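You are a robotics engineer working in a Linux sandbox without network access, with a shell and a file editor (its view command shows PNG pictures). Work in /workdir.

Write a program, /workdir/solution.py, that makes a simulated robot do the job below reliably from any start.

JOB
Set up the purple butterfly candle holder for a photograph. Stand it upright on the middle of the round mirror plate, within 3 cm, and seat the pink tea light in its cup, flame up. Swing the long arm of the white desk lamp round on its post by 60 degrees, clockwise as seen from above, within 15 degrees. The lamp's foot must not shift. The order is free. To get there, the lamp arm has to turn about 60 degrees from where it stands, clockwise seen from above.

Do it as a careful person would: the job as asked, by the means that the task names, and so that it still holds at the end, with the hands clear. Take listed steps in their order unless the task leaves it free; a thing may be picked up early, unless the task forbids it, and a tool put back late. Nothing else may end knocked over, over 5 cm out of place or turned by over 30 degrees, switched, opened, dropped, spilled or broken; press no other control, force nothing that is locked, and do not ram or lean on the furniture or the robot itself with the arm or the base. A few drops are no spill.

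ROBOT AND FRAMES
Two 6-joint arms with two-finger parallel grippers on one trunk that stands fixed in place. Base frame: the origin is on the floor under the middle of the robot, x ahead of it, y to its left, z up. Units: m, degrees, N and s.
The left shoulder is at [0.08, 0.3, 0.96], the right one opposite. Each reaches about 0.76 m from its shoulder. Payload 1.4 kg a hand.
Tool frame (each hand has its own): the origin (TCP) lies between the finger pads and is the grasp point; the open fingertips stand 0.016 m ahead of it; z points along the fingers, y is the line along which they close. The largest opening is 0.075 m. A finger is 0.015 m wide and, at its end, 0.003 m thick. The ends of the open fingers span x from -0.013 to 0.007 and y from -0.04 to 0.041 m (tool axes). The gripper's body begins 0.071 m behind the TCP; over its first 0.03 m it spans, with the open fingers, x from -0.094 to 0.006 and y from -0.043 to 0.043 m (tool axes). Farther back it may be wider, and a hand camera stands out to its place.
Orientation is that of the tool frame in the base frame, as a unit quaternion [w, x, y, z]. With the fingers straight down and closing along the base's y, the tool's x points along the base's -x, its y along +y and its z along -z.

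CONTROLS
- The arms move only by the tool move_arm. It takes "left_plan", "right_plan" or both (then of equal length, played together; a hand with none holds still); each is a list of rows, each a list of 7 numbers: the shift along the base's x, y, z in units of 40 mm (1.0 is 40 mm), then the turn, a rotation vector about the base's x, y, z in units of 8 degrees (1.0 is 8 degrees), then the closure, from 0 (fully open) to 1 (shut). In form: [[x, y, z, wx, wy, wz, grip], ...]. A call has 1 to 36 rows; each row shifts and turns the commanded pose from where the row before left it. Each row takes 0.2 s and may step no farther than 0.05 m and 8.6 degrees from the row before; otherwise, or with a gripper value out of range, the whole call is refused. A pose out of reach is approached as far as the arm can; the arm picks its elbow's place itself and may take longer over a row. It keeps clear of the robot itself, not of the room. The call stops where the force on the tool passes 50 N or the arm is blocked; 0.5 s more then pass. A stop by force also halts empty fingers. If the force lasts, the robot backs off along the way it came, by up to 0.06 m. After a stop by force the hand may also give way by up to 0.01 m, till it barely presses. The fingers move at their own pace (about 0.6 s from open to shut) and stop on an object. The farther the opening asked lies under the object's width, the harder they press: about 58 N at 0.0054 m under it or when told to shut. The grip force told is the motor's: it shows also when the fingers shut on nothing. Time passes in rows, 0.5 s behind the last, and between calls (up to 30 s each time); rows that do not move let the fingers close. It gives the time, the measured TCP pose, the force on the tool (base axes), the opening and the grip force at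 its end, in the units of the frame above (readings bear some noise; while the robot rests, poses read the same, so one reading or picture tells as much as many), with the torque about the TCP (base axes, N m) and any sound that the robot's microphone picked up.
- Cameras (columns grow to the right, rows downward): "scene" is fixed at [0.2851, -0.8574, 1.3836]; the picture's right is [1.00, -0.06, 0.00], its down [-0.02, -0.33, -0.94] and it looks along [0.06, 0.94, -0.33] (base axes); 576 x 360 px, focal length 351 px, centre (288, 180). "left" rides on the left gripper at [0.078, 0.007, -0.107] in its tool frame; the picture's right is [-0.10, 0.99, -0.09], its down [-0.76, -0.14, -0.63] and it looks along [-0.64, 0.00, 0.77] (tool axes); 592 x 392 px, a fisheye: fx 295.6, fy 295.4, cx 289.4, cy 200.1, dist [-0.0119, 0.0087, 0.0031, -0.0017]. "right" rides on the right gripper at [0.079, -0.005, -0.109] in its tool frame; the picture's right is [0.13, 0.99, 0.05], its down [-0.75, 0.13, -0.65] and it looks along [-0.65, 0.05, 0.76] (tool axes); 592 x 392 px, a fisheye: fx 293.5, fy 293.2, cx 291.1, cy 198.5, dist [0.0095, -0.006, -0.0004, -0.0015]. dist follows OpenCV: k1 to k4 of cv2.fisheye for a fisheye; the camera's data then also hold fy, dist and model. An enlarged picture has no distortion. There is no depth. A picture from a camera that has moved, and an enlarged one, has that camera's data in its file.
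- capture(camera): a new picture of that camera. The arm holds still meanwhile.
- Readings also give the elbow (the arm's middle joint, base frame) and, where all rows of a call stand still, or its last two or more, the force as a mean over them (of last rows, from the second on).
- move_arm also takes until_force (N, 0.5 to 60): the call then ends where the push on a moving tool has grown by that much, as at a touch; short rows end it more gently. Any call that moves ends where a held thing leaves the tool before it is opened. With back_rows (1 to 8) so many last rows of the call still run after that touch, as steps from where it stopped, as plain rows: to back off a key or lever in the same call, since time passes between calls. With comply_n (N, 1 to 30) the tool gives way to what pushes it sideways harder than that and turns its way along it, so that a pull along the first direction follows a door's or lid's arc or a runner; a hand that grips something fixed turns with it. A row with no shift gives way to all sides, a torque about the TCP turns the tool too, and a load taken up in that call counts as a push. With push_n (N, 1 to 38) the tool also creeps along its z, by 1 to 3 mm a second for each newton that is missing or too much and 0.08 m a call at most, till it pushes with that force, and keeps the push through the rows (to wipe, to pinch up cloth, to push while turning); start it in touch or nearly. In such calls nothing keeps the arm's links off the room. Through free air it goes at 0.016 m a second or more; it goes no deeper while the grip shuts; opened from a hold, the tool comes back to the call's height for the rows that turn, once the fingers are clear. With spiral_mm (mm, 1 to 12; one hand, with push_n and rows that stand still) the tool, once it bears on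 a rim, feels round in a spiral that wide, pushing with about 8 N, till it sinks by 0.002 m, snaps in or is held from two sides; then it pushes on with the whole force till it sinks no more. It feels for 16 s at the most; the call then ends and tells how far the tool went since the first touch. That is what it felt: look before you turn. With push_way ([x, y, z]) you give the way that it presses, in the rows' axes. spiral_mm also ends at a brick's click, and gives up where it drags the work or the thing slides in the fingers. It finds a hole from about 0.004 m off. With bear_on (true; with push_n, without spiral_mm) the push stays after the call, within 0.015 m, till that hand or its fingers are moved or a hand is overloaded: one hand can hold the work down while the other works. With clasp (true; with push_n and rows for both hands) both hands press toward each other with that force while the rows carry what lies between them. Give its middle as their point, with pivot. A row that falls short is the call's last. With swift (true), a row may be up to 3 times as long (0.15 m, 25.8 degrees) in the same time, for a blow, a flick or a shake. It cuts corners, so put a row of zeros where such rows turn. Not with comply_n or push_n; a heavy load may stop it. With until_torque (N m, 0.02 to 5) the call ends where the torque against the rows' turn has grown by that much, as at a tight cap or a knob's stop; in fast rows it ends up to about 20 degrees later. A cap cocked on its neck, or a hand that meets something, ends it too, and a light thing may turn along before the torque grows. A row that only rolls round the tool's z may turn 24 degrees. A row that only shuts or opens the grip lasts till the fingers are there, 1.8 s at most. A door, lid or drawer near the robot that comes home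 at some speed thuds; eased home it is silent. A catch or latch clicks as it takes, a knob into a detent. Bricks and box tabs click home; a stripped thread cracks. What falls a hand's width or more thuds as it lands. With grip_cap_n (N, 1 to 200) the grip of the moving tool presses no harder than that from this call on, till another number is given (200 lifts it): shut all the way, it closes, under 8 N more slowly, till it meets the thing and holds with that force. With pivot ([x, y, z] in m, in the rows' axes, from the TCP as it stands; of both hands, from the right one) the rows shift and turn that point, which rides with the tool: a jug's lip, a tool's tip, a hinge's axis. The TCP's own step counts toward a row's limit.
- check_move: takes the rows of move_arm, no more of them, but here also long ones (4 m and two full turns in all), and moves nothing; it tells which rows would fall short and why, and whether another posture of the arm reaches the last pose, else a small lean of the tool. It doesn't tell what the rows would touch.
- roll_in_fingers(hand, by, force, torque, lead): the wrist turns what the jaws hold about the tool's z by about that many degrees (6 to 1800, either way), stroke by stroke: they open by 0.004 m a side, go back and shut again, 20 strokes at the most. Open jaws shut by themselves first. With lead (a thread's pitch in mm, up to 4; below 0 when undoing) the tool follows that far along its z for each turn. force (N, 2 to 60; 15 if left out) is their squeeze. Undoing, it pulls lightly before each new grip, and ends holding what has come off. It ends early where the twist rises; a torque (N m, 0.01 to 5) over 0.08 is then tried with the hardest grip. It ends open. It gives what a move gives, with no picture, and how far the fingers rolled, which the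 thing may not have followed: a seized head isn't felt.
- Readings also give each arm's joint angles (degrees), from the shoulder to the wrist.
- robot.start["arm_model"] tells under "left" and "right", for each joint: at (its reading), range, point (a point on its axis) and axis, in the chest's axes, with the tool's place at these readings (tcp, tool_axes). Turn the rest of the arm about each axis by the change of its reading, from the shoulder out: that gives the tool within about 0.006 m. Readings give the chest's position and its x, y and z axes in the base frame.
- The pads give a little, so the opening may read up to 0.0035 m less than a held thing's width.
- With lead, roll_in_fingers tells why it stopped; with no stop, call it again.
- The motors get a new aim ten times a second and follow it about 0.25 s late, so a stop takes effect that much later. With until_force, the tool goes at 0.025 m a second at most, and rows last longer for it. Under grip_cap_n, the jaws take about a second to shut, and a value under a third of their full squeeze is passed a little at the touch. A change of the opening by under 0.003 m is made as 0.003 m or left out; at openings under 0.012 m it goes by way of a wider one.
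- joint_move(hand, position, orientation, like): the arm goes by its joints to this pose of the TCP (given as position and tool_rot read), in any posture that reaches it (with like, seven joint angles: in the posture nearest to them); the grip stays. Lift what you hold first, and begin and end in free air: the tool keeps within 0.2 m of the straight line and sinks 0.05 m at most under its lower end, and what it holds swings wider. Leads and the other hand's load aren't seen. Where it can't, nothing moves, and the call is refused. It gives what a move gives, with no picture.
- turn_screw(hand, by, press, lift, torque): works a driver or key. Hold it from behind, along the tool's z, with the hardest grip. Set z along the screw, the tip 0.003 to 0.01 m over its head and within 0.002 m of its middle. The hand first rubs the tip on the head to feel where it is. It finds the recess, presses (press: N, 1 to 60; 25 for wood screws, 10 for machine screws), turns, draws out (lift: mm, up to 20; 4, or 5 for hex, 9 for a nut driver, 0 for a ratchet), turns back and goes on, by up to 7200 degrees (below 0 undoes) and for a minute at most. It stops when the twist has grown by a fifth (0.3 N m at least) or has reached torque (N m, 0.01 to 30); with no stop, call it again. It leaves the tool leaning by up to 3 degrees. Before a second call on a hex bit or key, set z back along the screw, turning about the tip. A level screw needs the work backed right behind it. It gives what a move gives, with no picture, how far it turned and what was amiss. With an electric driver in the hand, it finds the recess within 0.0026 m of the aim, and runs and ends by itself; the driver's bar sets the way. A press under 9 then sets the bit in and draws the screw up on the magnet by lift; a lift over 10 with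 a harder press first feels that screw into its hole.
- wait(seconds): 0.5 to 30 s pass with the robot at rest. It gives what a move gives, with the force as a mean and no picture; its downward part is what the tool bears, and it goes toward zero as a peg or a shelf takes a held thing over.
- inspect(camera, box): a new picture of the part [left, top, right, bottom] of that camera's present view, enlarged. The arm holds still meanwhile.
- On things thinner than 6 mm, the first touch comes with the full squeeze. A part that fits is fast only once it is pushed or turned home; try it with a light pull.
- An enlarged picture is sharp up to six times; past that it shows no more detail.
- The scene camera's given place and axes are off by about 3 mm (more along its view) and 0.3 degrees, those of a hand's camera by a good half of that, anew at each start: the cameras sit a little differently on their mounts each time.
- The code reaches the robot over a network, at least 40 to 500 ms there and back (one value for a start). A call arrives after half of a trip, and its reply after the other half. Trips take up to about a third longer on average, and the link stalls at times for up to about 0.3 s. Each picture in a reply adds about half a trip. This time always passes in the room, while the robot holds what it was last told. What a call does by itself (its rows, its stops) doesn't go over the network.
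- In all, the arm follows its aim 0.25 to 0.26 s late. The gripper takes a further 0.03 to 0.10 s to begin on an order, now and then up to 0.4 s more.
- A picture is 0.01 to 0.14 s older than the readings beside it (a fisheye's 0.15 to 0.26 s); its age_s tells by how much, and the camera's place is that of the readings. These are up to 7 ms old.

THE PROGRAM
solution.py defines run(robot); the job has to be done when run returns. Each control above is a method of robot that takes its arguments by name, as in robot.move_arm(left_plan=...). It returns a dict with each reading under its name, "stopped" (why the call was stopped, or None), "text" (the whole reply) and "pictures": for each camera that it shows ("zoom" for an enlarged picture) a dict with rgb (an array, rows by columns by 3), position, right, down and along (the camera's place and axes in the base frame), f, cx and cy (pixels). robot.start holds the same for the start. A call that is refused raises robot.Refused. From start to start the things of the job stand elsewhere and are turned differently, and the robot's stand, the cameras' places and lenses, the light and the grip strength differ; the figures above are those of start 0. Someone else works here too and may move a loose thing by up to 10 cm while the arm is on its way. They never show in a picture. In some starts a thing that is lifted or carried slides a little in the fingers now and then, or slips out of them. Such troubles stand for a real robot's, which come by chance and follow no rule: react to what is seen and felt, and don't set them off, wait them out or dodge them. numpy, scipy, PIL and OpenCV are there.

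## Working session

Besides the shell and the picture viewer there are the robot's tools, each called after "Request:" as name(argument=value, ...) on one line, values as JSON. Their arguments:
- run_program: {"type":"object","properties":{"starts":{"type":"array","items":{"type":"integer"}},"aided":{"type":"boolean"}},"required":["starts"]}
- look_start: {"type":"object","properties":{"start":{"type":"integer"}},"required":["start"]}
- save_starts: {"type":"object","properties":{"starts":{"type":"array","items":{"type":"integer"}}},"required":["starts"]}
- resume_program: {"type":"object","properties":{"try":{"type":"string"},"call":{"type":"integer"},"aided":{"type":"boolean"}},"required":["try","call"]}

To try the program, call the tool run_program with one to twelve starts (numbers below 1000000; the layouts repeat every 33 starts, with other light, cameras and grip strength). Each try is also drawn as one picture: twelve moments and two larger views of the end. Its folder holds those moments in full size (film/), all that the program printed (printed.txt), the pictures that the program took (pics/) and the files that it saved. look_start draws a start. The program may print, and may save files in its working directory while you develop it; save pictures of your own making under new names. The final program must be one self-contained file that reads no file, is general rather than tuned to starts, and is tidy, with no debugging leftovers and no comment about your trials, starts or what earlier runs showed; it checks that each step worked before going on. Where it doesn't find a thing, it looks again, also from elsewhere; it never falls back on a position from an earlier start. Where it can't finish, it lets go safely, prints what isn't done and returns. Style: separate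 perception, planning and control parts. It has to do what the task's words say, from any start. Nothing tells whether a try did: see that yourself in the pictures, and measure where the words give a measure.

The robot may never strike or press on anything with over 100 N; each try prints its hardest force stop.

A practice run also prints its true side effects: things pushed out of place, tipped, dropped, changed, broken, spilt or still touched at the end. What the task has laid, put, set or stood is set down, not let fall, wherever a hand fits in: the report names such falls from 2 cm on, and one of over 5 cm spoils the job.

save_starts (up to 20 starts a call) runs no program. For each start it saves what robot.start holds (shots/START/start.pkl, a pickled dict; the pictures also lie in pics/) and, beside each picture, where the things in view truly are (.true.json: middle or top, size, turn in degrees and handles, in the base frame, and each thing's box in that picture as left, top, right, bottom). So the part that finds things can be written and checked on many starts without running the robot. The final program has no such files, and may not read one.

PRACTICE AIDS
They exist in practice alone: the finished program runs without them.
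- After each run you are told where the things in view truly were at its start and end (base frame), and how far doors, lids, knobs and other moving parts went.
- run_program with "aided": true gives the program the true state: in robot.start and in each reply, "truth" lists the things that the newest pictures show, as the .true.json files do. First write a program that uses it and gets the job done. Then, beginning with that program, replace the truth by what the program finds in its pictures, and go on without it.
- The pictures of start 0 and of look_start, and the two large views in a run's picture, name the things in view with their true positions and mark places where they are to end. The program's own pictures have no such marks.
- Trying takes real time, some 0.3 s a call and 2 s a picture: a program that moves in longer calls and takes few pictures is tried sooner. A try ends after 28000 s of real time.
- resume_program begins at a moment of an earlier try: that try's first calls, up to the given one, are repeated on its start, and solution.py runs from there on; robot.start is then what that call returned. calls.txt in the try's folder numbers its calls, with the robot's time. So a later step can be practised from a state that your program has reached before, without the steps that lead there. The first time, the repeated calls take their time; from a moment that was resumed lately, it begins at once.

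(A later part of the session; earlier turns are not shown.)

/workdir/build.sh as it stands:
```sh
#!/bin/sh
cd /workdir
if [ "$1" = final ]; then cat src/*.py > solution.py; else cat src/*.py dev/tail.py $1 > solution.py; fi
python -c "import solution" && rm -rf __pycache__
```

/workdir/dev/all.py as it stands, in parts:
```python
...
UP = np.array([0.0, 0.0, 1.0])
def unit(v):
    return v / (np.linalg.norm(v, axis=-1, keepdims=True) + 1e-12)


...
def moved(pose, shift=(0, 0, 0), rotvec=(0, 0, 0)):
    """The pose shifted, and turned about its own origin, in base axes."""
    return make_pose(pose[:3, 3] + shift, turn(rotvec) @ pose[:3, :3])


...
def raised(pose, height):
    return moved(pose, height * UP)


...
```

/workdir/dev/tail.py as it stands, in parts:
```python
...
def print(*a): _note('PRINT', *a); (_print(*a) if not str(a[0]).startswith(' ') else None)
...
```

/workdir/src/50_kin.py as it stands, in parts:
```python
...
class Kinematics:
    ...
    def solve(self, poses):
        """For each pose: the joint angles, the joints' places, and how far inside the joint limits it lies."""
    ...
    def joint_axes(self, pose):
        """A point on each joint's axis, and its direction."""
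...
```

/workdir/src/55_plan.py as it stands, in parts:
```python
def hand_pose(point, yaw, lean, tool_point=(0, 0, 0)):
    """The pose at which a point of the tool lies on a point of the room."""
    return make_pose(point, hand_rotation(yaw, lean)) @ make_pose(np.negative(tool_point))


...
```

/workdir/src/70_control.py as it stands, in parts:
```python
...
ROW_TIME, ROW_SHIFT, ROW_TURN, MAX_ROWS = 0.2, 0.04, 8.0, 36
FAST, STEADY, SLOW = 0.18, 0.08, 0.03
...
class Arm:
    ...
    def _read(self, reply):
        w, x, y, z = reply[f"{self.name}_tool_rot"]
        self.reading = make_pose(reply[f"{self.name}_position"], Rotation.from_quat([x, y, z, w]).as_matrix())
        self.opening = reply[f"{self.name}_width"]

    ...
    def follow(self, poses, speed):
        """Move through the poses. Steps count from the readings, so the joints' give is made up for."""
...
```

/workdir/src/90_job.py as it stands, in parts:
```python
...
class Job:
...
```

```bash
cd /workdir && cat src/90_job.py dev/tail.py dev/P.py dev/show.py
```

```text
# ======================================================================================
# The job
# ======================================================================================

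SWING = -60.0
SHAPES = {"holder": HOLDER, "mirror": MIRROR, "light": LIGHT}
FINDERS = {"holder": find_holder, "mirror": find_mirror, "light": find_light}
TRACKERS = {"holder": track_holder, "mirror": track_mirror, "light": track_light}
ROUGHNESS = {"holder": 1.0, "mirror": 2.5, "light": 2.0}


class Job:
    def __init__(self, robot):
        self.robot = robot
        chest = make_pose(robot.start["chest position"], np.array(robot.start["chest axes"]).T)
        self.arms = {name: Arm(robot, name, chest) for name in ("left", "right")}
        self.things = {"platform": chest}

    # ---- moving about

    def other(self, arm):
        return self.arms["left" if arm.name == "right" else "right"]

    def space(self, arm, without=(), **options):
        return Space(arm.kinematics, {name: pose for name, pose in self.things.items() if name not in without}, **options)

    def spaces(self, without):
        return {name: self.space(arm, without) for name, arm in self.arms.items()}

    def travel(self, arm, goal, speed=FAST, without=(), level=False, **options):
        other = self.other(arm)
        balls = body_balls(other.pose[None], other.kinematics.solve([other.pose])[1])
        way = self.space(arm, without, other_arm=balls, **options).route(arm.pose, goal, level)
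        if way is None:
            raise Setback(f"the {arm.name} arm finds no free way")
        arm.follow(way, speed)

    def station(self, arm, ahead, aside, yaw=0.0, lean=-3.0):
        """A pose well above the desk; `aside` and `yaw` count outward for either arm."""
        side = np.sign(arm.kinematics.base[1])
        return hand_pose([ahead, side * aside, arm.kinematics.base[2] + 0.04], side * yaw, lean)

    def park(self, arm):
        goal = self.station(arm, 0.24, 0.34)
        if distance(arm.pose, goal) > 0.02:
            self.travel(arm, goal)

    # ---- looking

    @property
    def desk(self):
        return np.mean([arm.calibration.desk for arm in self.arms.values()])

    def survey(self):
        """Find the holder, the mirror and the tea light afresh, from as many stations as it takes."""
        nearest, views = {}, []
        for station in ((0.25, 0.17), (0.22, 0.34), (0.36, 0.2, -20, -15), (0.36, 0.34, 10, -15)):
            for arm in self.arms.values():
                self.travel(arm, self.station(arm, *station))
            for arm in self.arms.values():
                view = arm.view()
                views.append(view)
                for name, find in FINDERS.items():
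                    fit = find(view, arm.calibration.desk)
                    if fit is None:
                        continue
                    in_hand = inverse(arm.pose) @ view.pose
                    away = np.linalg.norm(fit.pose[:3, 3] - view.position)
                    pose = arm.calibration.learn(arm.reading, fit.pose, ROUGHNESS[name] ** 2 * away / 0.3)
                    view.pose = arm.pose @ in_hand
                    if away < nearest.get(name, np.inf):
                        nearest[name] = away
                        spot = view.on_level(view.project(pose[:3, 3]), arm.calibration.desk)
                        self.things[name] = make_pose(spot, yaw=yaw_of(pose))
            if len(nearest) == len(FINDERS):
                return views
        raise Setback("not found: " + ", ".join(set(FINDERS) - set(nearest)))

    def measure(self, arm, name, expected):
        """A thing's pose by a close look with this hand, or None if it isn't near where it is expected."""
        shape = SHAPES[name]
        view = arm.close_view(place(expected, 1.15 * shape.points))
        fit = TRACKERS[name](view, [expected])
        return fit.pose if fit else None

    def locate(self, arm, name, base=0.0, search=True):
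        """Measure a standing thing anew. Gives how far it is from where it was thought to be."""
        before = guess = self.things[name]
        if search:
            fit = FINDERS[name](arm.view(), arm.calibration.desk + base)
            guess = fit.pose if fit else before
        pose = self.measure(arm, name, guess)
        if pose is None or tilt_of(pose) > 12:
            raise Setback(f"the {name} isn't where it was")
        pose = arm.calibration.learn(arm.reading, raised(pose, -base), ROUGHNESS[name])
        self.things[name] = raised(levelled(pose), base)
        return distance(before, self.things[name])

    def scene_view(self):
        return View(self.robot.capture(camera="scene")["pictures"]["scene"])

    def find_lamp(self, view):
        rough = spot_lamp(view, self.desk)
        picture = enlarge(self.robot, "scene", view, place(rough, LAMP.points))
        fit = picture and measure_lamp(View(picture), rough)
        if not fit:
            raise Setback("the lamp isn't found")
        self.things["lamp"] = levelled(fit.pose)

    # ---- the lamp

    def face_lamp(self, arm, sweep):
        self.travel(arm, sweep.lookout(self.things["lamp"]))
        fit = track_lamp(arm.view(), self.things["lamp"])
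        if fit is None:
            raise Setback("the lamp's head isn't where it was")
        head = place(fit.pose, [FORK_RADIUS, 0, ARM_HEIGHT])
        self.things["lamp"] = make_pose(head, yaw=yaw_of(fit.pose)) @ make_pose([-FORK_RADIUS, 0, -ARM_HEIGHT])
        return self.things["lamp"]

    def swing_lamp(self):
        goal = None
        for _ in range(5):
            lamp = self.things["lamp"]
            missing = SWING if goal is None else wrap(goal - yaw_of(lamp))
            if abs(missing) < 5:
                return
            sweep = plan_sweep(self.spaces(["lamp"]), lamp, missing + np.sign(missing) * FORK_PLAY)
            if sweep is None:
                raise Setback("the lamp's head is out of reach")
            arm = self.arms[sweep.arm]
            self.park(self.other(arm))
            arm.set_opening(OPEN)
            lamp = self.face_lamp(arm, sweep)
            if goal is None:
                goal = yaw_of(lamp) + SWING
            self.travel(arm, sweep.before(lamp), STEADY)
            arm.settle(sweep.before(lamp), 0.003)
            arm.follow([sweep.astride(lamp)], STEADY)
            arm.follow([sweep.astride(turned(lamp, angle)) for angle in np.linspace(0, sweep.angle, 16)[1:]], STEADY)
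            self.things["lamp"] = turned(lamp, sweep.angle - np.sign(sweep.angle) * FORK_PLAY)
            arm.follow([sweep.astride(self.things["lamp"]), sweep.before(self.things["lamp"])], STEADY)
            self.face_lamp(arm, sweep)

    # ---- the holder and the tea light

    def pick(self, arm, name, reach):
        """Take a thing and lift it. Gives its pose in the hand."""
        grip = GRIPS[name]
        self.park(self.other(arm))
        self.travel(arm, reach.above(place(self.things[name], grip.point)))
        arm.set_opening(grip.width + 0.02)
        if self.locate(arm, name) > 0.03:
            raise Setback(f"the {name} has been moved")
        ready = reach.at(place(self.things[name], grip.point) + grip.clearance * UP)
        self.lower(arm, ready)
        if self.locate(arm, name, search=False) > 0.012:
            raise Setback(f"the {name} has been moved")
        grasp = reach.at(place(self.things[name], grip.point))
        arm.follow([raised(grasp, 0.8 * grip.clearance), raised(grasp, 0.004)], SLOW)
        arm.settle(grasp)
        arm.set_opening(0)
        if abs(arm.opening - grip.width) > 0.005:
            raise Setback(f"the fingers missed the {name}")
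        in_hand = inverse(arm.pose) @ self.things[name]
        arm.settle(raised(grasp, CARRY_HEIGHT), 0.003)
        return self.check_hold(arm, name, in_hand)

    def lower(self, arm, pose):
        part = blend(arm.pose, pose, 0.4)
        part[:2, 3] = pose[:2, 3]
        arm.follow([part, pose], STEADY)

    def check_hold(self, arm, name, in_hand):
        pose = self.measure(arm, name, arm.pose @ in_hand) if arm.opening > GRIPS[name].width / 2 else None
        if pose is None:
            raise Setback(f"the {name} has slipped")
        return inverse(arm.pose) @ pose

    def release(self, arm, name, reach):
        arm.set_opening(GRIPS[name].width + 0.014)
        above = reach.above(place(arm.pose, PINCH))
        part = blend(arm.pose, above, 0.6)
        part[:2, 3] = arm.pose[:2, 3]
        arm.follow([raised(arm.pose, 0.025), part, above], STEADY)

    def stand_holder(self):
        holder, grip = self.things["holder"], GRIPS["holder"]
        plan = plan_transfer(self.spaces(["holder"]), place(holder, grip.point), {yaw_of(holder) + d: (d / 25) ** 2 for d in AT_THE_CUP},
                             place(self.things["mirror"], grip.point), {d: (d / 50) ** 2 for d in range(-60, 61, 15)})
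        if plan.cost > IMPOSSIBLE:
            raise Setback("the holder is out of reach")
        arm = self.arms[plan.arm]
        in_hand = self.pick(arm, "holder", plan.pick)
        yaw = yaw_of(arm.pose @ in_hand) + plan.put.yaw - plan.pick.yaw

        def target():
            return make_pose(self.things["mirror"][:3, 3] + MIRROR_HEIGHT * UP, yaw=yaw) @ inverse(in_hand)

        over = target()
        over[2, 3] = arm.pose[2, 3]
        load = np.c_[place(in_hand, HOLDER_BALLS[:, :3]), HOLDER_BALLS[:, 3]]
        self.travel(arm, over, STEADY, without=["holder"], level=True, load=load)
        in_hand = self.check_hold(arm, "holder", in_hand)
        view = arm.view()
        view.hide(HOLDER, arm.pose @ in_hand, 0.002)
        fit = find_mirror(view, arm.calibration.desk)
        if fit:
            self.things["mirror"] = levelled(fit.pose)
        self.things["mirror"][2, 3] = arm.calibration.desk
        arm.settle(raised(target(), 0.008), 0.002)
        arm.follow([raised(target(), -0.002)], SLOW)
        self.things["holder"] = levelled(arm.pose @ in_hand)
        self.release(arm, "holder", plan.put)
        self.locate(arm, "holder", MIRROR_HEIGHT, search=False)

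    def seat_light(self):
        holder, grip = self.things["holder"], GRIPS["light"]
        plan = plan_transfer(self.spaces(["light", "holder"]), place(self.things["light"], grip.point), {d: (d / 120) ** 2 for d in range(-180, 180, 15)},
                             place(holder, [CUP_X, 0, 0.028]), {yaw_of(holder) + d: (d / 25) ** 2 for d in AT_THE_CUP})
        if plan.cost > IMPOSSIBLE:
            raise Setback("the tea light is out of reach")
        arm = self.arms[plan.arm]
        in_hand = self.pick(arm, "light", plan.pick)
        yaw = yaw_of(arm.pose @ in_hand) + plan.put.yaw - plan.pick.yaw

        def target(height, ahead=0.0):
            return make_pose(place(self.things["holder"], [CUP_X + ahead, 0, CUP_RIM + height]), yaw=yaw) @ inverse(in_hand)

        over = target(0, 0.03)
        over[2, 3] = arm.pose[2, 3] + 0.003
        self.travel(arm, over, STEADY, without=["light"], level=True)
        in_hand = self.check_hold(arm, "light", in_hand)
        self.locate(arm, "holder", MIRROR_HEIGHT)
        arm.settle(target(0.008), 0.002)
        in_hand = self.check_hold(arm, "light", in_hand)
        self.locate(arm, "holder", MIRROR_HEIGHT, search=False)
        for _ in range(14):
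            off = (arm.pose - target(0))[:3, 3]
            print('   off', (1000 * off).round(1))
            if off[2] < -0.0035:
                break
            lower = np.linalg.norm(off[:2]) < 0.0009 or off[2] > 0.005 or off[2] < -0.0015
            arm.follow([blend(arm.pose, target(off[2] - 0.003 if lower else 0.003), 0.8)], SLOW)
        self.release(arm, "light", plan.put)
        self.locate(arm, "holder", MIRROR_HEIGHT, search=False)

    def work(self):
        for arm in self.arms.values():
            arm.follow([raised(arm.pose, 0.1)], FAST)
            arm.align_camera()
        views = self.survey()
        scene = self.scene_view()
        mat = find_mat(views + [scene], self.desk)
        if mat is not None:
            self.things["mat"] = mat
        self.find_lamp(scene)
        for step in (self.swing_lamp, self.stand_holder, self.seat_light):
            step()
        self.survey()


def run(robot):
    Job(robot).work()


# ---- development logging
import pickle, sys, traceback, time
np.set_printoptions(suppress=True, linewidth=200, precision=3)
_LOG = []; _TXT = []; _S = dict(truth={}, clock=0, job=None)
def _note(*a): _TXT.append('%5.0f ' % _S['clock'] + ' '.join(str(x) for x in a))
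def _pp(p): return '%s yaw %.1f tilt %.1f' % ((1000 * p[:3, 3]).round(1), yaw_of(p), tilt_of(p))
class _Proxy:
    def __init__(self, robot): self._r = robot; self.start = robot.start; self.Refused = robot.Refused; self._last = robot.start; self._n = 0
    def __getattr__(self, name):
        def call(**k):
            r = getattr(self._r, name)(**k); self._n += 1
            _S['clock'] = r.get('clock', _S['clock'])
            for t in r.get('truth') or []: _S['truth'] = {**_S['truth'], t['name']: t}
            if 'left_position' in r: self._last = r
            who = '>'.join(f.name for f in traceback.extract_stack()[:-1] if f.filename == __file__ and f.name[0] != '_' and f.name not in ('run', 'work', 'call', 'wrapped'))
            if name == 'move_arm':
                h = 'left' if 'left_plan' in k else 'right'
                extra = [l for l in r['text'].splitlines() if not l.startswith(('left_', 'right_', 'clock', 'chest'))]
                _note('#%d' % self._n, h[0], who, len(k[h + '_plan']), np.round(r[h + '_position'], 4) * 1000, 'F', r[h + '_contact_force'], 'w', r[h + '_width'], r[h + '_grasp_force'], r['stopped'] or '', *extra)
            for cam, pic in (r.get('pictures') or {}).items():
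                pic['index'] = len(_LOG); _note('#%d' % self._n, 'pic', len(_LOG), k, who)
                _LOG.append(dict(cam=k.get('camera'), tag=who, box=k.get('box'), pic=pic, read={a: b for a, b in self._last.items() if a not in ('pictures', 'text', 'truth')}, truth=_S['truth'], calls=[]))
            return r
        return call
_init = View.__init__
def _vinit(self, picture): _init(self, picture); self.index = picture.get('index')
View.__init__ = _vinit
def _wrap(name):
    fn = globals()[name]
    def wrapped(view, *a, **k):
        _S['depth'] = _S.get('depth', 0) + 1; t = time.time()
        try: r = fn(view, *a, **k)
        finally: _S['depth'] -= 1
        if _S['depth'] == 0:
            _note('    ', name, view.index, '%.1fs' % (time.time() - t), 'None' if r is None else '%s sup %.2f len %.2f' % (_pp(r.pose), r.support, r.length) if isinstance(r, Fit) else _pp(r) if np.shape(r) == (4, 4) else r)
            ok = lambda x: not isinstance(x, Shape)
            _LOG[view.index]['calls'].append(dict(name=name, pose=view.pose.copy(), hidden=np.packbits(view.hidden), args=[x for x in a if ok(x)], kw={n: x for n, x in k.items() if ok(x)}, result=r.pose if isinstance(r, Fit) else r))
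        return r
    globals()[name] = wrapped
    for table in (FINDERS, TRACKERS):
        for key in table:
            if table[key] is fn: table[key] = wrapped
for _n in [n for n in list(globals()) if n.startswith(('track_', 'find_', 'spot_', 'measure_', 'camera_shift')) and n not in ('find_mat', 'find_edges')]: _wrap(_n)
def _wrap2(name):
    fn = globals()[name]
    def wrapped(*a, **k):
        r = fn(*a, **k); _note('    ', name, _pp(r) if np.shape(r) == (4, 4) else r); return r
    globals()[name] = wrapped
for _n in ('plan_transfer', 'plan_sweep', 'find_mat'): _wrap2(_n)
_print = print
def print(*a): _note('PRINT', *a); (_print(*a) if not str(a[0]).startswith(' ') else None)
_run = run
def run(robot):
    try: _run(_Proxy(robot))
    except Exception: print(traceback.format_exc()[-700:])
    finally:
        pickle.dump(_LOG, open('log.pkl', 'wb')); open('trace.txt', 'w').write('\n'.join(_TXT).replace('np.float64', '') + '\n')
import glob,pickle,sys,time,json,os
sys.path.insert(0,'/workdir/dev')
from show import grid
exec(compile(''.join(open(f).read() for f in sorted(glob.glob('/workdir/src/*.py'))),'/workdir/dev/all.py','exec'))
open('/workdir/dev/all.py','w').write(''.join(open(f).read() for f in sorted(glob.glob('/workdir/src/*.py'))))
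from scipy.optimize import least_squares
np.set_printoptions(suppress=True,linewidth=200,precision=3)
def tcp_of(read,h):
    q=read[h+'_tool_rot']; return make_pose(read[h+'_position'],Rotation.from_quat([*q[1:],q[0]]).as_matrix())
def view_of(e,white=None):
    v=View(e['pic'])
    if e['cam']!='scene': v.hide(hand_shape(e['read'][e['cam']+'_width']),tcp_of(e['read'],e['cam']),0.002)
    return v
def draw(view,items,hid=True,gamma=1):
    im=(255*(np.clip(view.colour,0,255)/255)**gamma).astype(np.uint8)
    if hid:
        e=view.hidden.astype(np.uint8); im[(e-cv2.erode(e,np.ones((3,3),np.uint8)))>0]=(255,0,0)
    for sh,pose in items:
        _,px,n=contour(sh,pose,view)
        for u,v in np.round(px).astype(int): im[v,u]=(0,255,0)
    return im
LY=pickle.load(open('/workdir/dev/layouts.pkl','rb'))
def truths(T):
    H=T['plain butterfly candle holder']; z=H['foot_top_z'][0]; l=T['lamp arm']; p=np.array(l['pivot'])
    return dict(holder=make_pose([*H['centre'][:2],z],yaw=H['yaw']+90),light=make_pose([*T['pink battery tea light']['centre'][:2],z]),
      mirror=make_pose([*T['mirror candle plate'].get('centre',T['mirror candle plate'].get('top'))[:2],z]),lamp=make_pose(p-[0,0,.412],yaw=bearing(np.array(l['handles'][0])-p)-1.3)),z
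import sys,pickle,numpy as np
from PIL import Image, ImageDraw
def grid(ims,out,cols,scale=1.0,labels=None):
    ims=[Image.fromarray(np.ascontiguousarray(i)) for i in ims]
    ims=[i.resize((int(i.width*scale),int(i.height*scale)),Image.LANCZOS) for i in ims]
    w=max(i.width for i in ims);h=max(i.height for i in ims)
    W=Image.new('RGB',(w*cols,h*((len(ims)+cols-1)//cols)))
    for k,i in enumerate(ims):
        i=i.convert('RGB')
        ImageDraw.Draw(i).text((3,3),str(labels[k] if labels else k),fill=(255,255,0))
        W.paste(i,(w*(k%cols),h*(k//cols)))
    W.save(out)
if __name__=='__main__':
    L=pickle.load(open(sys.argv[1]+'/log.pkl','rb'))
    sel=[(i,e) for i,e in enumerate(L) if eval(sys.argv[2],dict(e,i=i))]
    grid([e['pic']['rgb'] for i,e in sel],'/workdir/dev/m.png' if len(sys.argv)<6 else sys.argv[5],int(sys.argv[3]),float(sys.argv[4]),[f"{i} {e['tag']}" for i,e in sel])
```

```bash
cd /workdir && cat runs/009_start5/trace.txt | cut -c1-190 | tail -n 130; cat runs/009_start5/printed.txt | tail -20
```

```text
   82 #46 r stand_holder>pick>set_opening 3 [ 358.1 -218.1  786.6] F [0.1, -0.3, 0.8] w 0.0428 26.4  right joints allow a turn about the tool's z of: [120.0, -120.0]
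   84 #47 r stand_holder>pick>settle>follow 3 [ 354.9 -218.9  808.8] F [0.6, -0.6, -2.5] w 0.0428 26.1  right joints allow a turn about the tool's z of: [120.0, -120.0]
   85 #48 r stand_holder>pick>settle>follow 3 [ 359.3 -217.8  815.1] F [1.9, 0.6, -2.4] w 0.0428 26.3  right joints allow a turn about the tool's z of: [120.0, -120.0]
   85 #49 pic 13 {'camera': 'right', 'box': [0, 44, 592, 367]} stand_holder>pick>check_hold>measure>close_view>enlarge
   85      track_holder 13 0.0s [ 353.2 -222.8  793.1] yaw 12.4 tilt 0.3 sup 0.79 len 0.47
   91 #50 r stand_holder>travel>follow 27 [329.4  46.8 825. ] F [-5.5, -5.5, 0.0] w 0.0428 26.3  right joints allow a turn about the tool's z of: [70.0, -170.0]
   91 #51 pic 14 {'camera': 'right', 'box': [0, 42, 592, 364]} stand_holder>check_hold>measure>close_view>enlarge
   91      track_holder 14 0.0s [324.1  44.6 800.4] yaw 2.0 tilt 1.6 sup 0.78 len 0.46
   91 #52 pic 15 {'camera': 'right'} stand_holder>view
   91      find_mirror 15 0.6s None
   94 #53 r stand_holder>settle>follow 3 [324.8  48.5 802.3] F [-1.8, -2.4, 1.1] w 0.0428 26.5  right joints allow a turn about the tool's z of: [70.0, -170.0]
   95 #54 r stand_holder>settle>follow 2 [324.2  48.1 800.1] F [1.5, -0.1, 0.6] w 0.0428 25.9  right joints allow a turn about the tool's z of: [70.0, -170.0]
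   96 #55 r stand_holder>follow 3 [322.8  48.7 794. ] F [0.2, 0.8, 2.1] w 0.0428 26.3  right joints allow a turn about the tool's z of: [70.0, -170.0]
   97 #56 r stand_holder>release>set_opening 3 [322.5  48.7 793.1] F [-0.6, -2.8, 1.9] w 0.0569 0.1  right joints allow a turn about the tool's z of: [70.0, -170.0]
  100 #57 r stand_holder>release>follow 11 [303.   48.2 909.9] F [2.6, 2.0, 0.1] w 0.0569 0.1  right joints allow a turn about the tool's z of: [60.0, -170.0]
  100 #58 pic 16 {'camera': 'right', 'box': [161, 36, 454, 219]} stand_holder>locate>measure>close_view>enlarge
  100      track_holder 16 0.0s [317.2  47.  770.4] yaw 1.5 tilt 1.0 sup 0.82 len 0.49
  100      plan_transfer Transfer(arm='left', pick=Reach(yaw=45, lean=12, hover_lean=0, cost=(0.1938388036729416)), put=Reach(yaw=(1.6778320944858278), lean=12, hover_lean=0, cost=(0.0)), co
  105 #59 r seat_light>pick>park>travel>follow 21 [ 237.9 -334.5 1002.6] F [0.4, 1.3, -2.8] w 0.0569 0.0  right joints allow a turn about the tool's z of: [140.0, -110.0]
  108 #60 l seat_light>pick>travel>follow 9 [367.9 329.5 913.8] F [-3.4, -1.8, -0.2] w 0.0749 0.2  left joints allow a turn about the tool's z of: [160.0, -80.0]
  110 #61 l seat_light>pick>set_opening 3 [369.5 330.  913.5] F [-3.4, -1.3, 0.4] w 0.058 0.1  left joints allow a turn about the tool's z of: [160.0, -80.0]
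  110 #62 pic 17 {'camera': 'left'} seat_light>pick>locate>view
  110      find_light 17 0.1s [389.2 342.2 759.8] yaw 0.0 tilt 2.5 sup 0.83 len 0.21
  110 #63 pic 18 {'camera': 'left', 'box': [250, 102, 338, 192]} seat_light>pick>locate>measure>close_view>enlarge
  110      track_light 18 0.1s [387.9 341.5 763.5] yaw 0.0 tilt 1.1 sup 0.97 len 0.25
  112 #64 l seat_light>pick>lower>follow 8 [390.4 339.2 811.2] F [-1.7, -0.4, 0.4] w 0.058 0.1  left joints allow a turn about the tool's z of: [150.0, -90.0]
  112 #65 pic 19 {'camera': 'left', 'box': [245, 126, 364, 247]} seat_light>pick>locate>measure>close_view>enlarge
  112      track_light 19 0.1s [388.3 339.9 765.2] yaw -0.1 tilt 1.1 sup 0.92 len 0.24
  114 #66 l seat_light>pick>follow 5 [391.1 339.1 795.2] F [-1.5, -0.9, 2.1] w 0.058 0.0  left joints allow a turn about the tool's z of: [150.0, -90.0]
  116 #67 l seat_light>pick>settle>follow 2 [388.1 337.4 788.9] F [-4.9, -1.7, 2.6] w 0.058 0.0  left joints allow a turn about the tool's z of: [150.0, -80.0]
  118 #68 l seat_light>pick>set_opening 3 [388.2 337.6 787.7] F [0.0, 0.4, 0.9] w 0.0367 20.4  left joints allow a turn about the tool's z of: [150.0, -80.0]
  119 #69 l seat_light>pick>settle>follow 3 [384.  336.2 811.4] F [0.6, -0.2, -1.7] w 0.0367 21.0  left joints allow a turn about the tool's z of: [150.0, -80.0]
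  120 #70 l seat_light>pick>settle>follow 3 [387.1 336.4 817.8] F [0.0, 0.2, -1.5] w 0.0367 21.3  left joints allow a turn about the tool's z of: [150.0, -80.0]
  120 #71 pic 20 {'camera': 'left', 'box': [238, 139, 369, 273]} seat_light>pick>check_hold>measure>close_view>enlarge
  120      track_light 20 0.1s [387.9 339.1 794.7] yaw -0.4 tilt 1.5 sup 0.88 len 0.15
  127 #72 l seat_light>travel>follow 29 [357.1  48.3 828.7] F [-5.0, 3.0, 0.2] w 0.0367 20.4  left joints allow a turn about the tool's z of: [160.0, -80.0]
  127 #73 pic 21 {'camera': 'left', 'box': [238, 139, 369, 273]} seat_light>check_hold>measure>close_view>enlarge
  127      track_light 21 0.1s [359.8  48.4 806.1] yaw -43.2 tilt 1.1 sup 0.82 len 0.14
  127 #74 pic 22 {'camera': 'left'} seat_light>locate>view
  127      find_holder 22 0.3s [318.2  43.5 771. ] yaw 5.6 tilt 1.0 sup 0.71 len 0.40
  127 #75 pic 23 {'camera': 'left', 'box': [26, 18, 566, 244]} seat_light>locate>measure>close_view>enlarge
  127      track_holder 23 0.0s [318.5  43.9 771.4] yaw 5.6 tilt 0.8 sup 0.70 len 0.40
  130 #76 l seat_light>settle>follow 4 [323.9  46.2 813.2] F [7.6, -4.2, -2.1] w 0.0367 20.5  left joints allow a turn about the tool's z of: [160.0, -80.0]
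  131 #77 l seat_light>settle>follow 2 [322.6  46.  815.4] F [3.6, -2.0, -1.2] w 0.0367 21.0  left joints allow a turn about the tool's z of: [160.0, -80.0]
  132 #78 l seat_light>settle>follow 2 [323.6  45.3 817.8] F [-0.2, 0.0, -1.6] w 0.0367 20.1  left joints allow a turn about the tool's z of: [160.0, -80.0]
  133 #79 l seat_light>settle>follow 2 [325.2  43.1 821.8] F [2.4, -1.2, -1.9] w 0.0367 20.7  left joints allow a turn about the tool's z of: [160.0, -80.0]
  134 #80 l seat_light>settle>follow 2 [325.2  43.3 821.7] F [1.5, -1.4, 0.0] w 0.0367 20.0  left joints allow a turn about the tool's z of: [160.0, -80.0]
  134 #81 pic 24 {'camera': 'left', 'box': [237, 139, 369, 272]} seat_light>check_hold>measure>close_view>enlarge
  134      track_light 24 0.1s [329.2  43.3 797.3] yaw -43.5 tilt 0.7 sup 0.70 len 0.12
  134 #82 pic 25 {'camera': 'left', 'box': [61, 69, 577, 335]} seat_light>locate>measure>close_view>enlarge
  134      track_holder 25 0.0s [320.4  43.1 770.4] yaw 5.1 tilt 0.7 sup 0.72 len 0.41
  134 PRINT    off [ 0.9 -0.8  8.9]
  135 #83 l seat_light>follow 2 [325.6  43.5 819.4] F [3.6, -2.3, -0.6] w 0.0367 20.3  left joints allow a turn about the tool's z of: [160.0, -80.0]
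  135 PRINT    off [ 1.4 -0.6  6.6]
  136 #84 l seat_light>follow 2 [324.2  44.1 817.4] F [3.0, -2.2, -1.0] w 0.0367 20.5  left joints allow a turn about the tool's z of: [160.0, -80.0]
  136 PRINT    off [-0.  -0.   4.6]
  138 #85 l seat_light>follow 2 [325.4  43.2 816.8] F [2.7, -2.2, -0.6] w 0.0367 20.4  left joints allow a turn about the tool's z of: [160.0, -80.0]
  138 PRINT    off [ 1.2 -0.9  4. ]
  139 #86 l seat_light>follow 2 [324.2  44.3 814.5] F [3.9, -3.4, -0.4] w 0.0367 27.2  left joints allow a turn about the tool's z of: [160.0, -80.0]
  139 PRINT    off [-0.   0.2  1.7]
  140 #87 l seat_light>follow 2 [324.   44.2 812.9] F [2.3, -2.1, -1.0] w 0.0367 26.6  left joints allow a turn about the tool's z of: [160.0, -80.0]
  140 PRINT    off [-0.2  0.1  0.1]
  141 #88 l seat_light>follow 2 [324.2  43.9 812.8] F [1.4, -0.5, 0.0] w 0.0367 26.7  left joints allow a turn about the tool's z of: [160.0, -80.0]
  141 PRINT    off [-0.  -0.2  0. ]
  142 #89 l seat_light>follow 2 [323.5  44.1 812.5] F [-3.6, 2.2, 0.4] w 0.0367 26.6  left joints allow a turn about the tool's z of: [160.0, -80.0]
  142 PRINT    off [-0.7 -0.  -0.3]
  143 #90 l seat_light>follow 2 [324.   44.5 811.1] F [-3.6, 2.7, 0.6] w 0.0367 26.8  left joints allow a turn about the tool's z of: [160.0, -80.0]
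  143 PRINT    off [-0.2  0.4 -1.7]
  144 #91 l seat_light>follow 2 [325.7  42.7 809.6] F [-2.4, 3.1, 1.7] w 0.0367 26.6  left joints allow a turn about the tool's z of: [160.0, -80.0]
  144 PRINT    off [ 1.5 -1.5 -3.2]
  145 #92 l seat_light>follow 2 [325.6  42.8 809.2] F [-2.3, 2.4, 2.2] w 0.0367 27.4  left joints allow a turn about the tool's z of: [160.0, -80.0]
  145 PRINT    off [ 1.4 -1.3 -3.6]
  147 #93 l seat_light>release>set_opening 3 [325.1  43.5 807.1] F [-1.8, 1.0, 1.7] w 0.0515 0.0  left joints allow a turn about the tool's z of: [160.0, -80.0]
  150 #94 l seat_light>release>follow 11 [305.9  45.6 927. ] F [2.4, -0.4, 0.0] w 0.0515 0.0  left joints allow a turn about the tool's z of: [170.0, -70.0]
  150 #95 pic 26 {'camera': 'left', 'box': [168, 63, 439, 237]} seat_light>locate>measure>close_view>enlarge
  150      track_holder 26 0.1s [322.2  42.2 770.5] yaw 5.4 tilt 0.7 sup 0.79 len 0.46
  152 #96 l survey>travel>follow 8 [ 246.7  164.9 1004. ] F [2.5, -2.3, 2.1] w 0.0515 0.0  left joints allow a turn about the tool's z of: [160.0, -90.0]
  155 #97 r survey>travel>follow 9 [ 243.4 -167.7 1005.3] F [-3.5, -2.9, -2.2] w 0.0569 0.1  right joints allow a turn about the tool's z of: [90.0, -160.0]
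  155 #98 pic 27 {'camera': 'left'} survey>view
  155      find_holder 27 0.3s [327.8  44.9 766.4] yaw 5.0 tilt 0.6 sup 0.56 len 0.30
  155      find_mirror 27 0.7s [323.8  45.7 764.1] yaw -0.0 tilt 0.5 sup 0.92 len 0.37
  155      find_light 27 0.1s None
  155 #99 pic 28 {'camera': 'right'} survey>view
  155      find_holder 28 0.4s [331.7  41.1 769.9] yaw 1.8 tilt 0.9 sup 0.67 len 0.39
  155      find_mirror 28 0.7s None
  155      find_light 28 0.0s None
  160 #100 l survey>travel>follow 9 [ 218.4  339.1 1002. ] F [2.6, -0.6, 0.7] w 0.0515 0.1  left joints allow a turn about the tool's z of: [110.0, -140.0]
  162 #101 r survey>travel>follow 9 [ 228.1 -333.2 1001.4] F [1.7, 0.3, 1.3] w 0.0569 0.1  right joints allow a turn about the tool's z of: [140.0, -120.0]
  162 #102 pic 29 {'camera': 'left'} survey>view
  162      find_holder 29 0.3s [325.6  53.3 766.3] yaw 1.8 tilt 1.9 sup 0.80 len 0.41
  162      find_mirror 29 0.6s [324.6  48.5 760.5] yaw -0.0 tilt 2.1 sup 0.86 len 0.35
  162      find_light 29 0.0s None
  162 #103 pic 30 {'camera': 'right'} survey>view
  162      find_holder 30 0.5s [333.5  28.2 769.5] yaw 2.5 tilt 0.2 sup 0.75 len 0.43
  162      find_mirror 30 0.8s [332.4  38.5 757.5] yaw 0.0 tilt 1.6 sup 0.74 len 0.30
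  162      find_light 30 0.0s None
  167 #104 l survey>travel>follow 10 [349.8 199.5 998.7] F [-2.8, 2.0, -1.8] w 0.0515 0.1  left joints allow a turn about the tool's z of: [120.0, -120.0]
  170 #105 r survey>travel>follow 10 [ 353.9 -195.5 1000.1] F [-1.5, -0.2, -1.1] w 0.0569 0.0  right joints allow a turn about the tool's z of: [120.0, -120.0]
  170 #106 pic 31 {'camera': 'left'} survey>view
  170      find_holder 31 0.4s [326.1  42.5 766.6] yaw 7.1 tilt 1.2 sup 0.67 len 0.37
  170      find_mirror 31 0.8s [322.3  42.4 761.9] yaw 0.0 tilt 0.4 sup 0.95 len 0.38
  170      find_light 31 0.1s None
  170 #107 pic 32 {'camera': 'right'} survey>view
  170      find_holder 32 0.4s [328.   44.1 769.6] yaw 2.6 tilt 0.7 sup 0.57 len 0.37
  170      find_mirror 32 0.8s None
  170      find_light 32 0.1s None
  175 #108 l survey>travel>follow 7 [358.7 334.3 999.2] F [0.5, -0.8, -1.7] w 0.0515 0.2  left joints allow a turn about the tool's z of: [130.0, -120.0]
  177 #109 r survey>travel>follow 7 [ 364.3 -330.7 1000.9] F [-0.4, 0.7, -1.1] w 0.0569 0.0  right joints allow a turn about the tool's z of: [120.0, -130.0]
  177 #110 pic 33 {'camera': 'left'} survey>view
  177      find_holder 33 0.4s [329.   46.  762.4] yaw 1.7 tilt 1.3 sup 0.58 len 0.22
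  177      find_mirror 33 0.8s [326.9  46.2 762.5] yaw -0.0 tilt 2.4 sup 0.87 len 0.26
  177      find_light 33 0.1s None
  177 #111 pic 34 {'camera': 'right'} survey>view
  177      find_holder 34 0.3s None
  177      find_mirror 34 0.8s None
  177      find_light 34 0.0s None
  177 PRINT Traceback (most recent call last):
  File "solution.py", line 1342, in run
    try: _run(_Proxy(robot))
         ~~~~^^^^^^^^^^^^^^^
  File "solution.py", line 1286, in run
    Job(robot).work()
    ~~~~~~~~~~~~~~~^^
  File "solution.py", line 1282, in work
    self.survey()
    ~~~~~~~~~~~^^
  File "solution.py", line 1099, in survey
    raise Setback("not found: " + ", ".join(set(FINDERS) - set(nearest)))
<run_path>.Setback: not found: light

Traceback (most recent call last):
  File "solution.py", line 1342, in run
    try: _run(_Proxy(robot))
         ~~~~^^^^^^^^^^^^^^^
  File "solution.py", line 1286, in run
    Job(robot).work()
    ~~~~~~~~~~~~~~~^^
  File "solution.py", line 1282, in work
    self.survey()
    ~~~~~~~~~~~^^
  File "solution.py", line 1099, in survey
    raise Setback("not found: " + ", ".join(set(FINDERS) - set(nearest)))
<run_path>.Setback: not found: light
```

View /workdir/runs/009_start5/film.png

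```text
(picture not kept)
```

```bash
cd /workdir && python dev/show.py runs/009_start5 "i in (23,24,25,26)" 2 1.0 && python -c "
import pickle
L=pickle.load(open('runs/009_start5/log.pkl','rb'))
for i in (23,24,25,26,27):
    T=L[i]['truth']; print(i, L[i]['pic']['rgb'].shape); print(' ',T['pink battery tea light']); print(' ',T['plain butterfly candle holder'])
"
```

```text
23 (592, 592, 3)
  {'name': 'pink battery tea light', 'centre': [0.361, 0.049, 0.823], 'size': [0.038, 0.038, 0.037], 'yaw': 40.0, 'tilt': 2, 'foot_top_z': [0.804, 0.843]}
  {'name': 'plain butterfly candle holder', 'centre': [0.321, 0.044, 0.822], 'size': [0.128, 0.085, 0.107], 'yaw': -85.0, 'tilt': 0, 'foot_top_z': [0.768, 0.876]}
24 (592, 592, 3)
  {'name': 'pink battery tea light', 'centre': [0.329, 0.044, 0.815], 'size': [0.038, 0.038, 0.037], 'yaw': 40.0, 'tilt': 1, 'foot_top_z': [0.797, 0.834]}
  {'name': 'plain butterfly candle holder', 'centre': [0.321, 0.044, 0.822], 'size': [0.128, 0.085, 0.107], 'yaw': -85.0, 'tilt': 0, 'foot_top_z': [0.768, 0.876]}
25 (592, 592, 3)
  {'name': 'pink battery tea light', 'centre': [0.329, 0.044, 0.815], 'size': [0.038, 0.038, 0.037], 'yaw': 40.0, 'tilt': 1, 'foot_top_z': [0.797, 0.834]}
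  {'name': 'plain butterfly candle holder', 'centre': [0.321, 0.044, 0.822], 'size': [0.128, 0.085, 0.107], 'yaw': -85.0, 'tilt': 0, 'foot_top_z': [0.768, 0.876]}
26 (592, 592, 3)
  {'name': 'pink battery tea light', 'centre': [0.325, 0.047, 0.796], 'size': [0.038, 0.038, 0.037], 'yaw': 40.0, 'tilt': 23, 'foot_top_z': [0.77, 0.823]}
  {'name': 'plain butterfly candle holder', 'centre': [0.32, 0.044, 0.822], 'size': [0.128, 0.085, 0.107], 'yaw': -85.0, 'tilt': 0, 'foot_top_z': [0.768, 0.876]}
27 (392, 592, 3)
  {'name': 'pink battery tea light', 'centre': [0.325, 0.047, 0.796], 'size': [0.038, 0.038, 0.037], 'yaw': 40.0, 'tilt': 23, 'foot_top_z': [0.77, 0.823]}
  {'name': 'plain butterfly candle holder', 'centre': [0.32, 0.044, 0.822], 'size': [0.128, 0.085, 0.107], 'yaw': -85.0, 'tilt': 0, 'foot_top_z': [0.768, 0.876]}
```

View /workdir/dev/m.png

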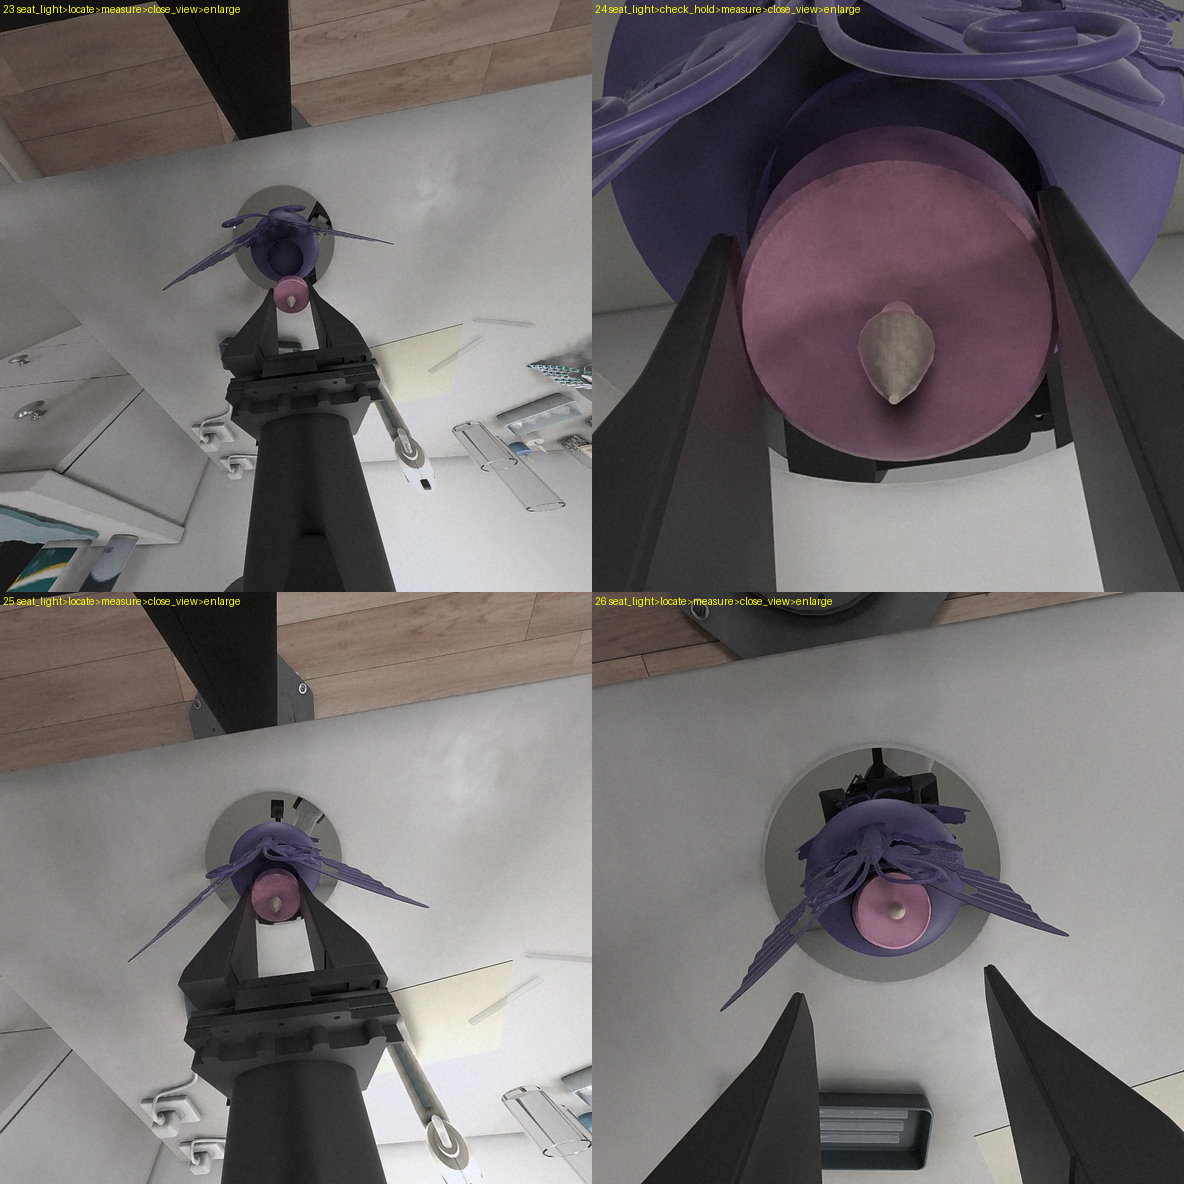

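```bash
cd /workdir && cat > dev/x_play.py <<'EOF'

def run(robot):
    job = Job(robot); arm = job.arms['left']; rec = []
    aim = [arm.reading.copy()]
    def play(rows):
        r = robot.move_arm(left_plan=[[*map(float, row), 0.0] for row in rows]); arm._read(r)
        for row in rows: aim[0] = moved(aim[0], row[:3] * ROW_SHIFT, row[3:] * ROW_TURN)
        rec.append(dict(aim=aim[0].copy(), read=arm.reading.copy(), q=r['left_joint angles'], F=r['left_contact_force'], T=r['left_wrist_torque'], tag=tag[0]))
    tag = ['go']
    arm._play = lambda rows, **k: play(rows)
    def rel(shift, n=2): play([np.r_[np.array(shift) / 1000 / ROW_SHIFT / n, 0, 0, 0]] * n + [np.zeros(6)])
    def three(shift, joints, n=2):
        piv, ax = arm.kinematics.joint_axes(arm.reading)
        J = np.cross(ax, arm.reading[:3, 3] - piv)[joints].T
        q = np.linalg.solve(J, np.array(shift) / 1000)
        play([np.r_[np.array(shift) / 1000 / ROW_SHIFT / n, np.degrees(q @ ax[joints]) / ROW_TURN / n]] * n + [np.zeros(6)])
    arm.follow([raised(arm.pose, 0.1)], FAST)
    for p in ([0.33, 0.08, 0.96], [0.26, 0.27, 0.96]):
        arm.follow([hand_pose(p, 0, 12)], FAST)
        tag[0] = 'up'; rel([0, 0, 25], 4)
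        tag[0] = 'down'
        for _ in range(12): rel([0, 0, -3])
        tag[0] = 'up3'; three([0, 0, 36], [0, 1, 3], 4)
        tag[0] = 'down3'
        for _ in range(12): three([0, 0, -3], [0, 1, 3])
        side = unit(np.cross(UP, arm.reading[:3, 3] - arm.kinematics.base))
        for j in (0, 4):
            tag[0] = 'side%d' % j
            for s in (1,) * 6 + (-1,) * 8: three(1.0 * s * side, [j, 1, 3])
    pickle.dump((rec, arm.kinematics.__dict__), open('rec.pkl', 'wb'))
EOF
./build.sh dev/x_play.py
```

```text
(no output)
```

Request:
run_program(starts=[5,8], aided=true)

```text
start 5: the program ran to its end; ended at 142 s after 111 calls; force stops 0; side effects: none; picture: runs/010_start5/film.png
truly, at the start (base frame, m): plain butterfly candle holder middle [0.356, -0.222, 0.819], turned -75.0 degrees; mirror candle plate top [0.318, 0.044, 0.768], turned 43.0 degrees; pink battery tea light middle [0.389, 0.337, 0.784], turned 83.0 degrees; plain holder cup top [0.363, -0.22, 0.769], turned -67.0 degrees; lamp arm middle [0.729, -0.083, 1.177], turned to 50.0 degrees (shut -60.0, open 60.0); hot glue stick middle [0.468, 0.374, 0.769], turned 77.0 degrees; hot glue stick middle [0.535, 0.321, 0.77], turned 140.0 degrees; hot glue stick middle [0.548, 0.165, 0.878], turned 21.0 degrees; glue gun switch middle [0.567, 0.172, 0.898], slid to 0.0 (shut 0.0, open 0.007); cordless glue gun middle [0.603, 0.186, 0.831], turned 21.0 degrees; glue gun trigger middle [0.585, 0.179, 0.843], slid to -0.0 (shut 0.0, open 0.008); silicone glue mat middle [0.586, 0.219, 0.766], turned -77.0 degrees; mirror candle plate middle [0.318, 0.044, 0.767], turned 43.0 degrees; hot glue stick middle [0.497, -0.024, 0.771], turned -102.0 degrees; hot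 glue stick middle [0.485, -0.02, 0.771], turned -102.0 degrees; hot glue stick middle [0.474, -0.015, 0.771], turned -102.0 degrees
truly, at the end (base frame, m): plain butterfly candle holder middle [0.356, -0.222, 0.819], turned -75.0 degrees; mirror candle plate top [0.318, 0.044, 0.768], turned 43.0 degrees; pink battery tea light middle [0.389, 0.337, 0.784], turned 83.0 degrees; plain holder cup top [0.363, -0.22, 0.769], turned -67.0 degrees; lamp arm middle [0.729, -0.083, 1.177], turned to 50.0 degrees (shut -60.0, open 60.0); mirror candle plate middle [0.318, 0.044, 0.767], turned 43.0 degrees; hot glue stick middle [0.468, 0.374, 0.769], turned 77.0 degrees; hot glue stick middle [0.548, 0.165, 0.878], turned 21.0 degrees; hot glue stick middle [0.497, -0.024, 0.771], turned -102.0 degrees; hot glue stick middle [0.485, -0.02, 0.771], turned -102.0 degrees; hot glue stick middle [0.474, -0.015, 0.771], turned -102.0 degrees; glue stick tray middle [0.487, -0.018, 0.775], turned -102.0 degrees; glue gun charger cord middle [0.668, -0.161, 0.774]; glue gun switch middle [0.567, 0.172, 0.898], slid to 0.0 (shut 0.0, open 0.007); hot glue stick middle [0.535, 0.321, 0.77], turned 140.0 degrees; cordless glue gun middle [0.603, 0.186, 0.831], turned 21.0 degrees
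truly, parts that move: lamp arm turns from -60 (shut) to 60 (open) degrees: 50 at the start, 50 to 50 on the way, 50 at the end; glue gun switch slides from 0 (shut) to 7 (open) mm: 0 at the start, 0 to 0 on the way, 0 at the end; glue gun trigger slides from 0 (shut) to 8 (open) mm: -0 at the start, -0 to -0 on the way, -0 at the end

start 8: the program ran to its end; ended at 138 s after 111 calls; force stops 0; side effects: none; picture: runs/010_start8/film.png
truly, at the start (base frame, m): plain butterfly candle holder middle [0.388, -0.08, 0.81], turned -87.0 degrees; mirror candle plate top [0.255, -0.028, 0.76], turned 40.0 degrees; pink battery tea light middle [0.243, 0.256, 0.775], turned 170.0 degrees; plain holder cup top [0.396, -0.079, 0.761], turned -79.0 degrees; lamp arm middle [0.695, -0.042, 1.169], turned to 50.0 degrees (shut -60.0, open 60.0); hot glue stick middle [0.428, 0.202, 0.869], turned 2.0 degrees; glue gun trigger middle [0.468, 0.203, 0.834], slid to -0.0 (shut 0.0, open 0.008); cordless glue gun middle [0.486, 0.204, 0.822], turned 2.0 degrees; silicone glue mat middle [0.482, 0.24, 0.757], turned -96.0 degrees; hot glue stick middle [0.501, 0.368, 0.761], turned 132.0 degrees; hot glue stick middle [0.548, 0.381, 0.761], turned 138.0 degrees; hot glue stick middle [0.468, 0.013, 0.762], turned -87.0 degrees; glue stick tray middle [0.481, 0.013, 0.766], turned -87.0 degrees; hot glue stick middle [0.48, 0.011, 0.762], turned -87.0 degrees; glue gun charger cord middle [0.639, -0.119, 0.765]; hot glue stick middle [0.492, 0.01, 0.762], turned -87.0 degrees
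truly, at the end (base frame, m): plain butterfly candle holder middle [0.388, -0.08, 0.81], turned -87.0 degrees; mirror candle plate top [0.255, -0.028, 0.76], turned 40.0 degrees; pink battery tea light middle [0.243, 0.256, 0.775], turned 170.0 degrees; plain holder cup top [0.396, -0.079, 0.761], turned -79.0 degrees; lamp arm middle [0.695, -0.042, 1.169], turned to 50.0 degrees (shut -60.0, open 60.0); hot glue stick middle [0.428, 0.202, 0.869], turned 2.0 degrees; glue gun trigger middle [0.468, 0.203, 0.834], slid to -0.0 (shut 0.0, open 0.008); cordless glue gun middle [0.486, 0.204, 0.822], turned 2.0 degrees; silicone glue mat middle [0.482, 0.24, 0.757], turned -96.0 degrees; hot glue stick middle [0.501, 0.368, 0.761], turned 132.0 degrees; glue gun charger cord middle [0.639, -0.119, 0.765]; mirror candle plate middle [0.255, -0.028, 0.758], turned 40.0 degrees; hot glue stick middle [0.468, 0.013, 0.762], turned -87.0 degrees; hot glue stick middle [0.48, 0.011, 0.762], turned -87.0 degrees; hot glue stick middle [0.492, 0.01, 0.762], turned -87.0 degrees; glue stick tray middle [0.481, 0.013, 0.766], turned -87.0 degrees
truly, parts that move: lamp arm turns from -60 (shut) to 60 (open) degrees: 50 at the start, 50 to 50 on the way, 50 at the end; glue gun trigger slides from 0 (shut) to 8 (open) mm: -0 at the start, -0 to -0 on the way, -0 at the end
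```

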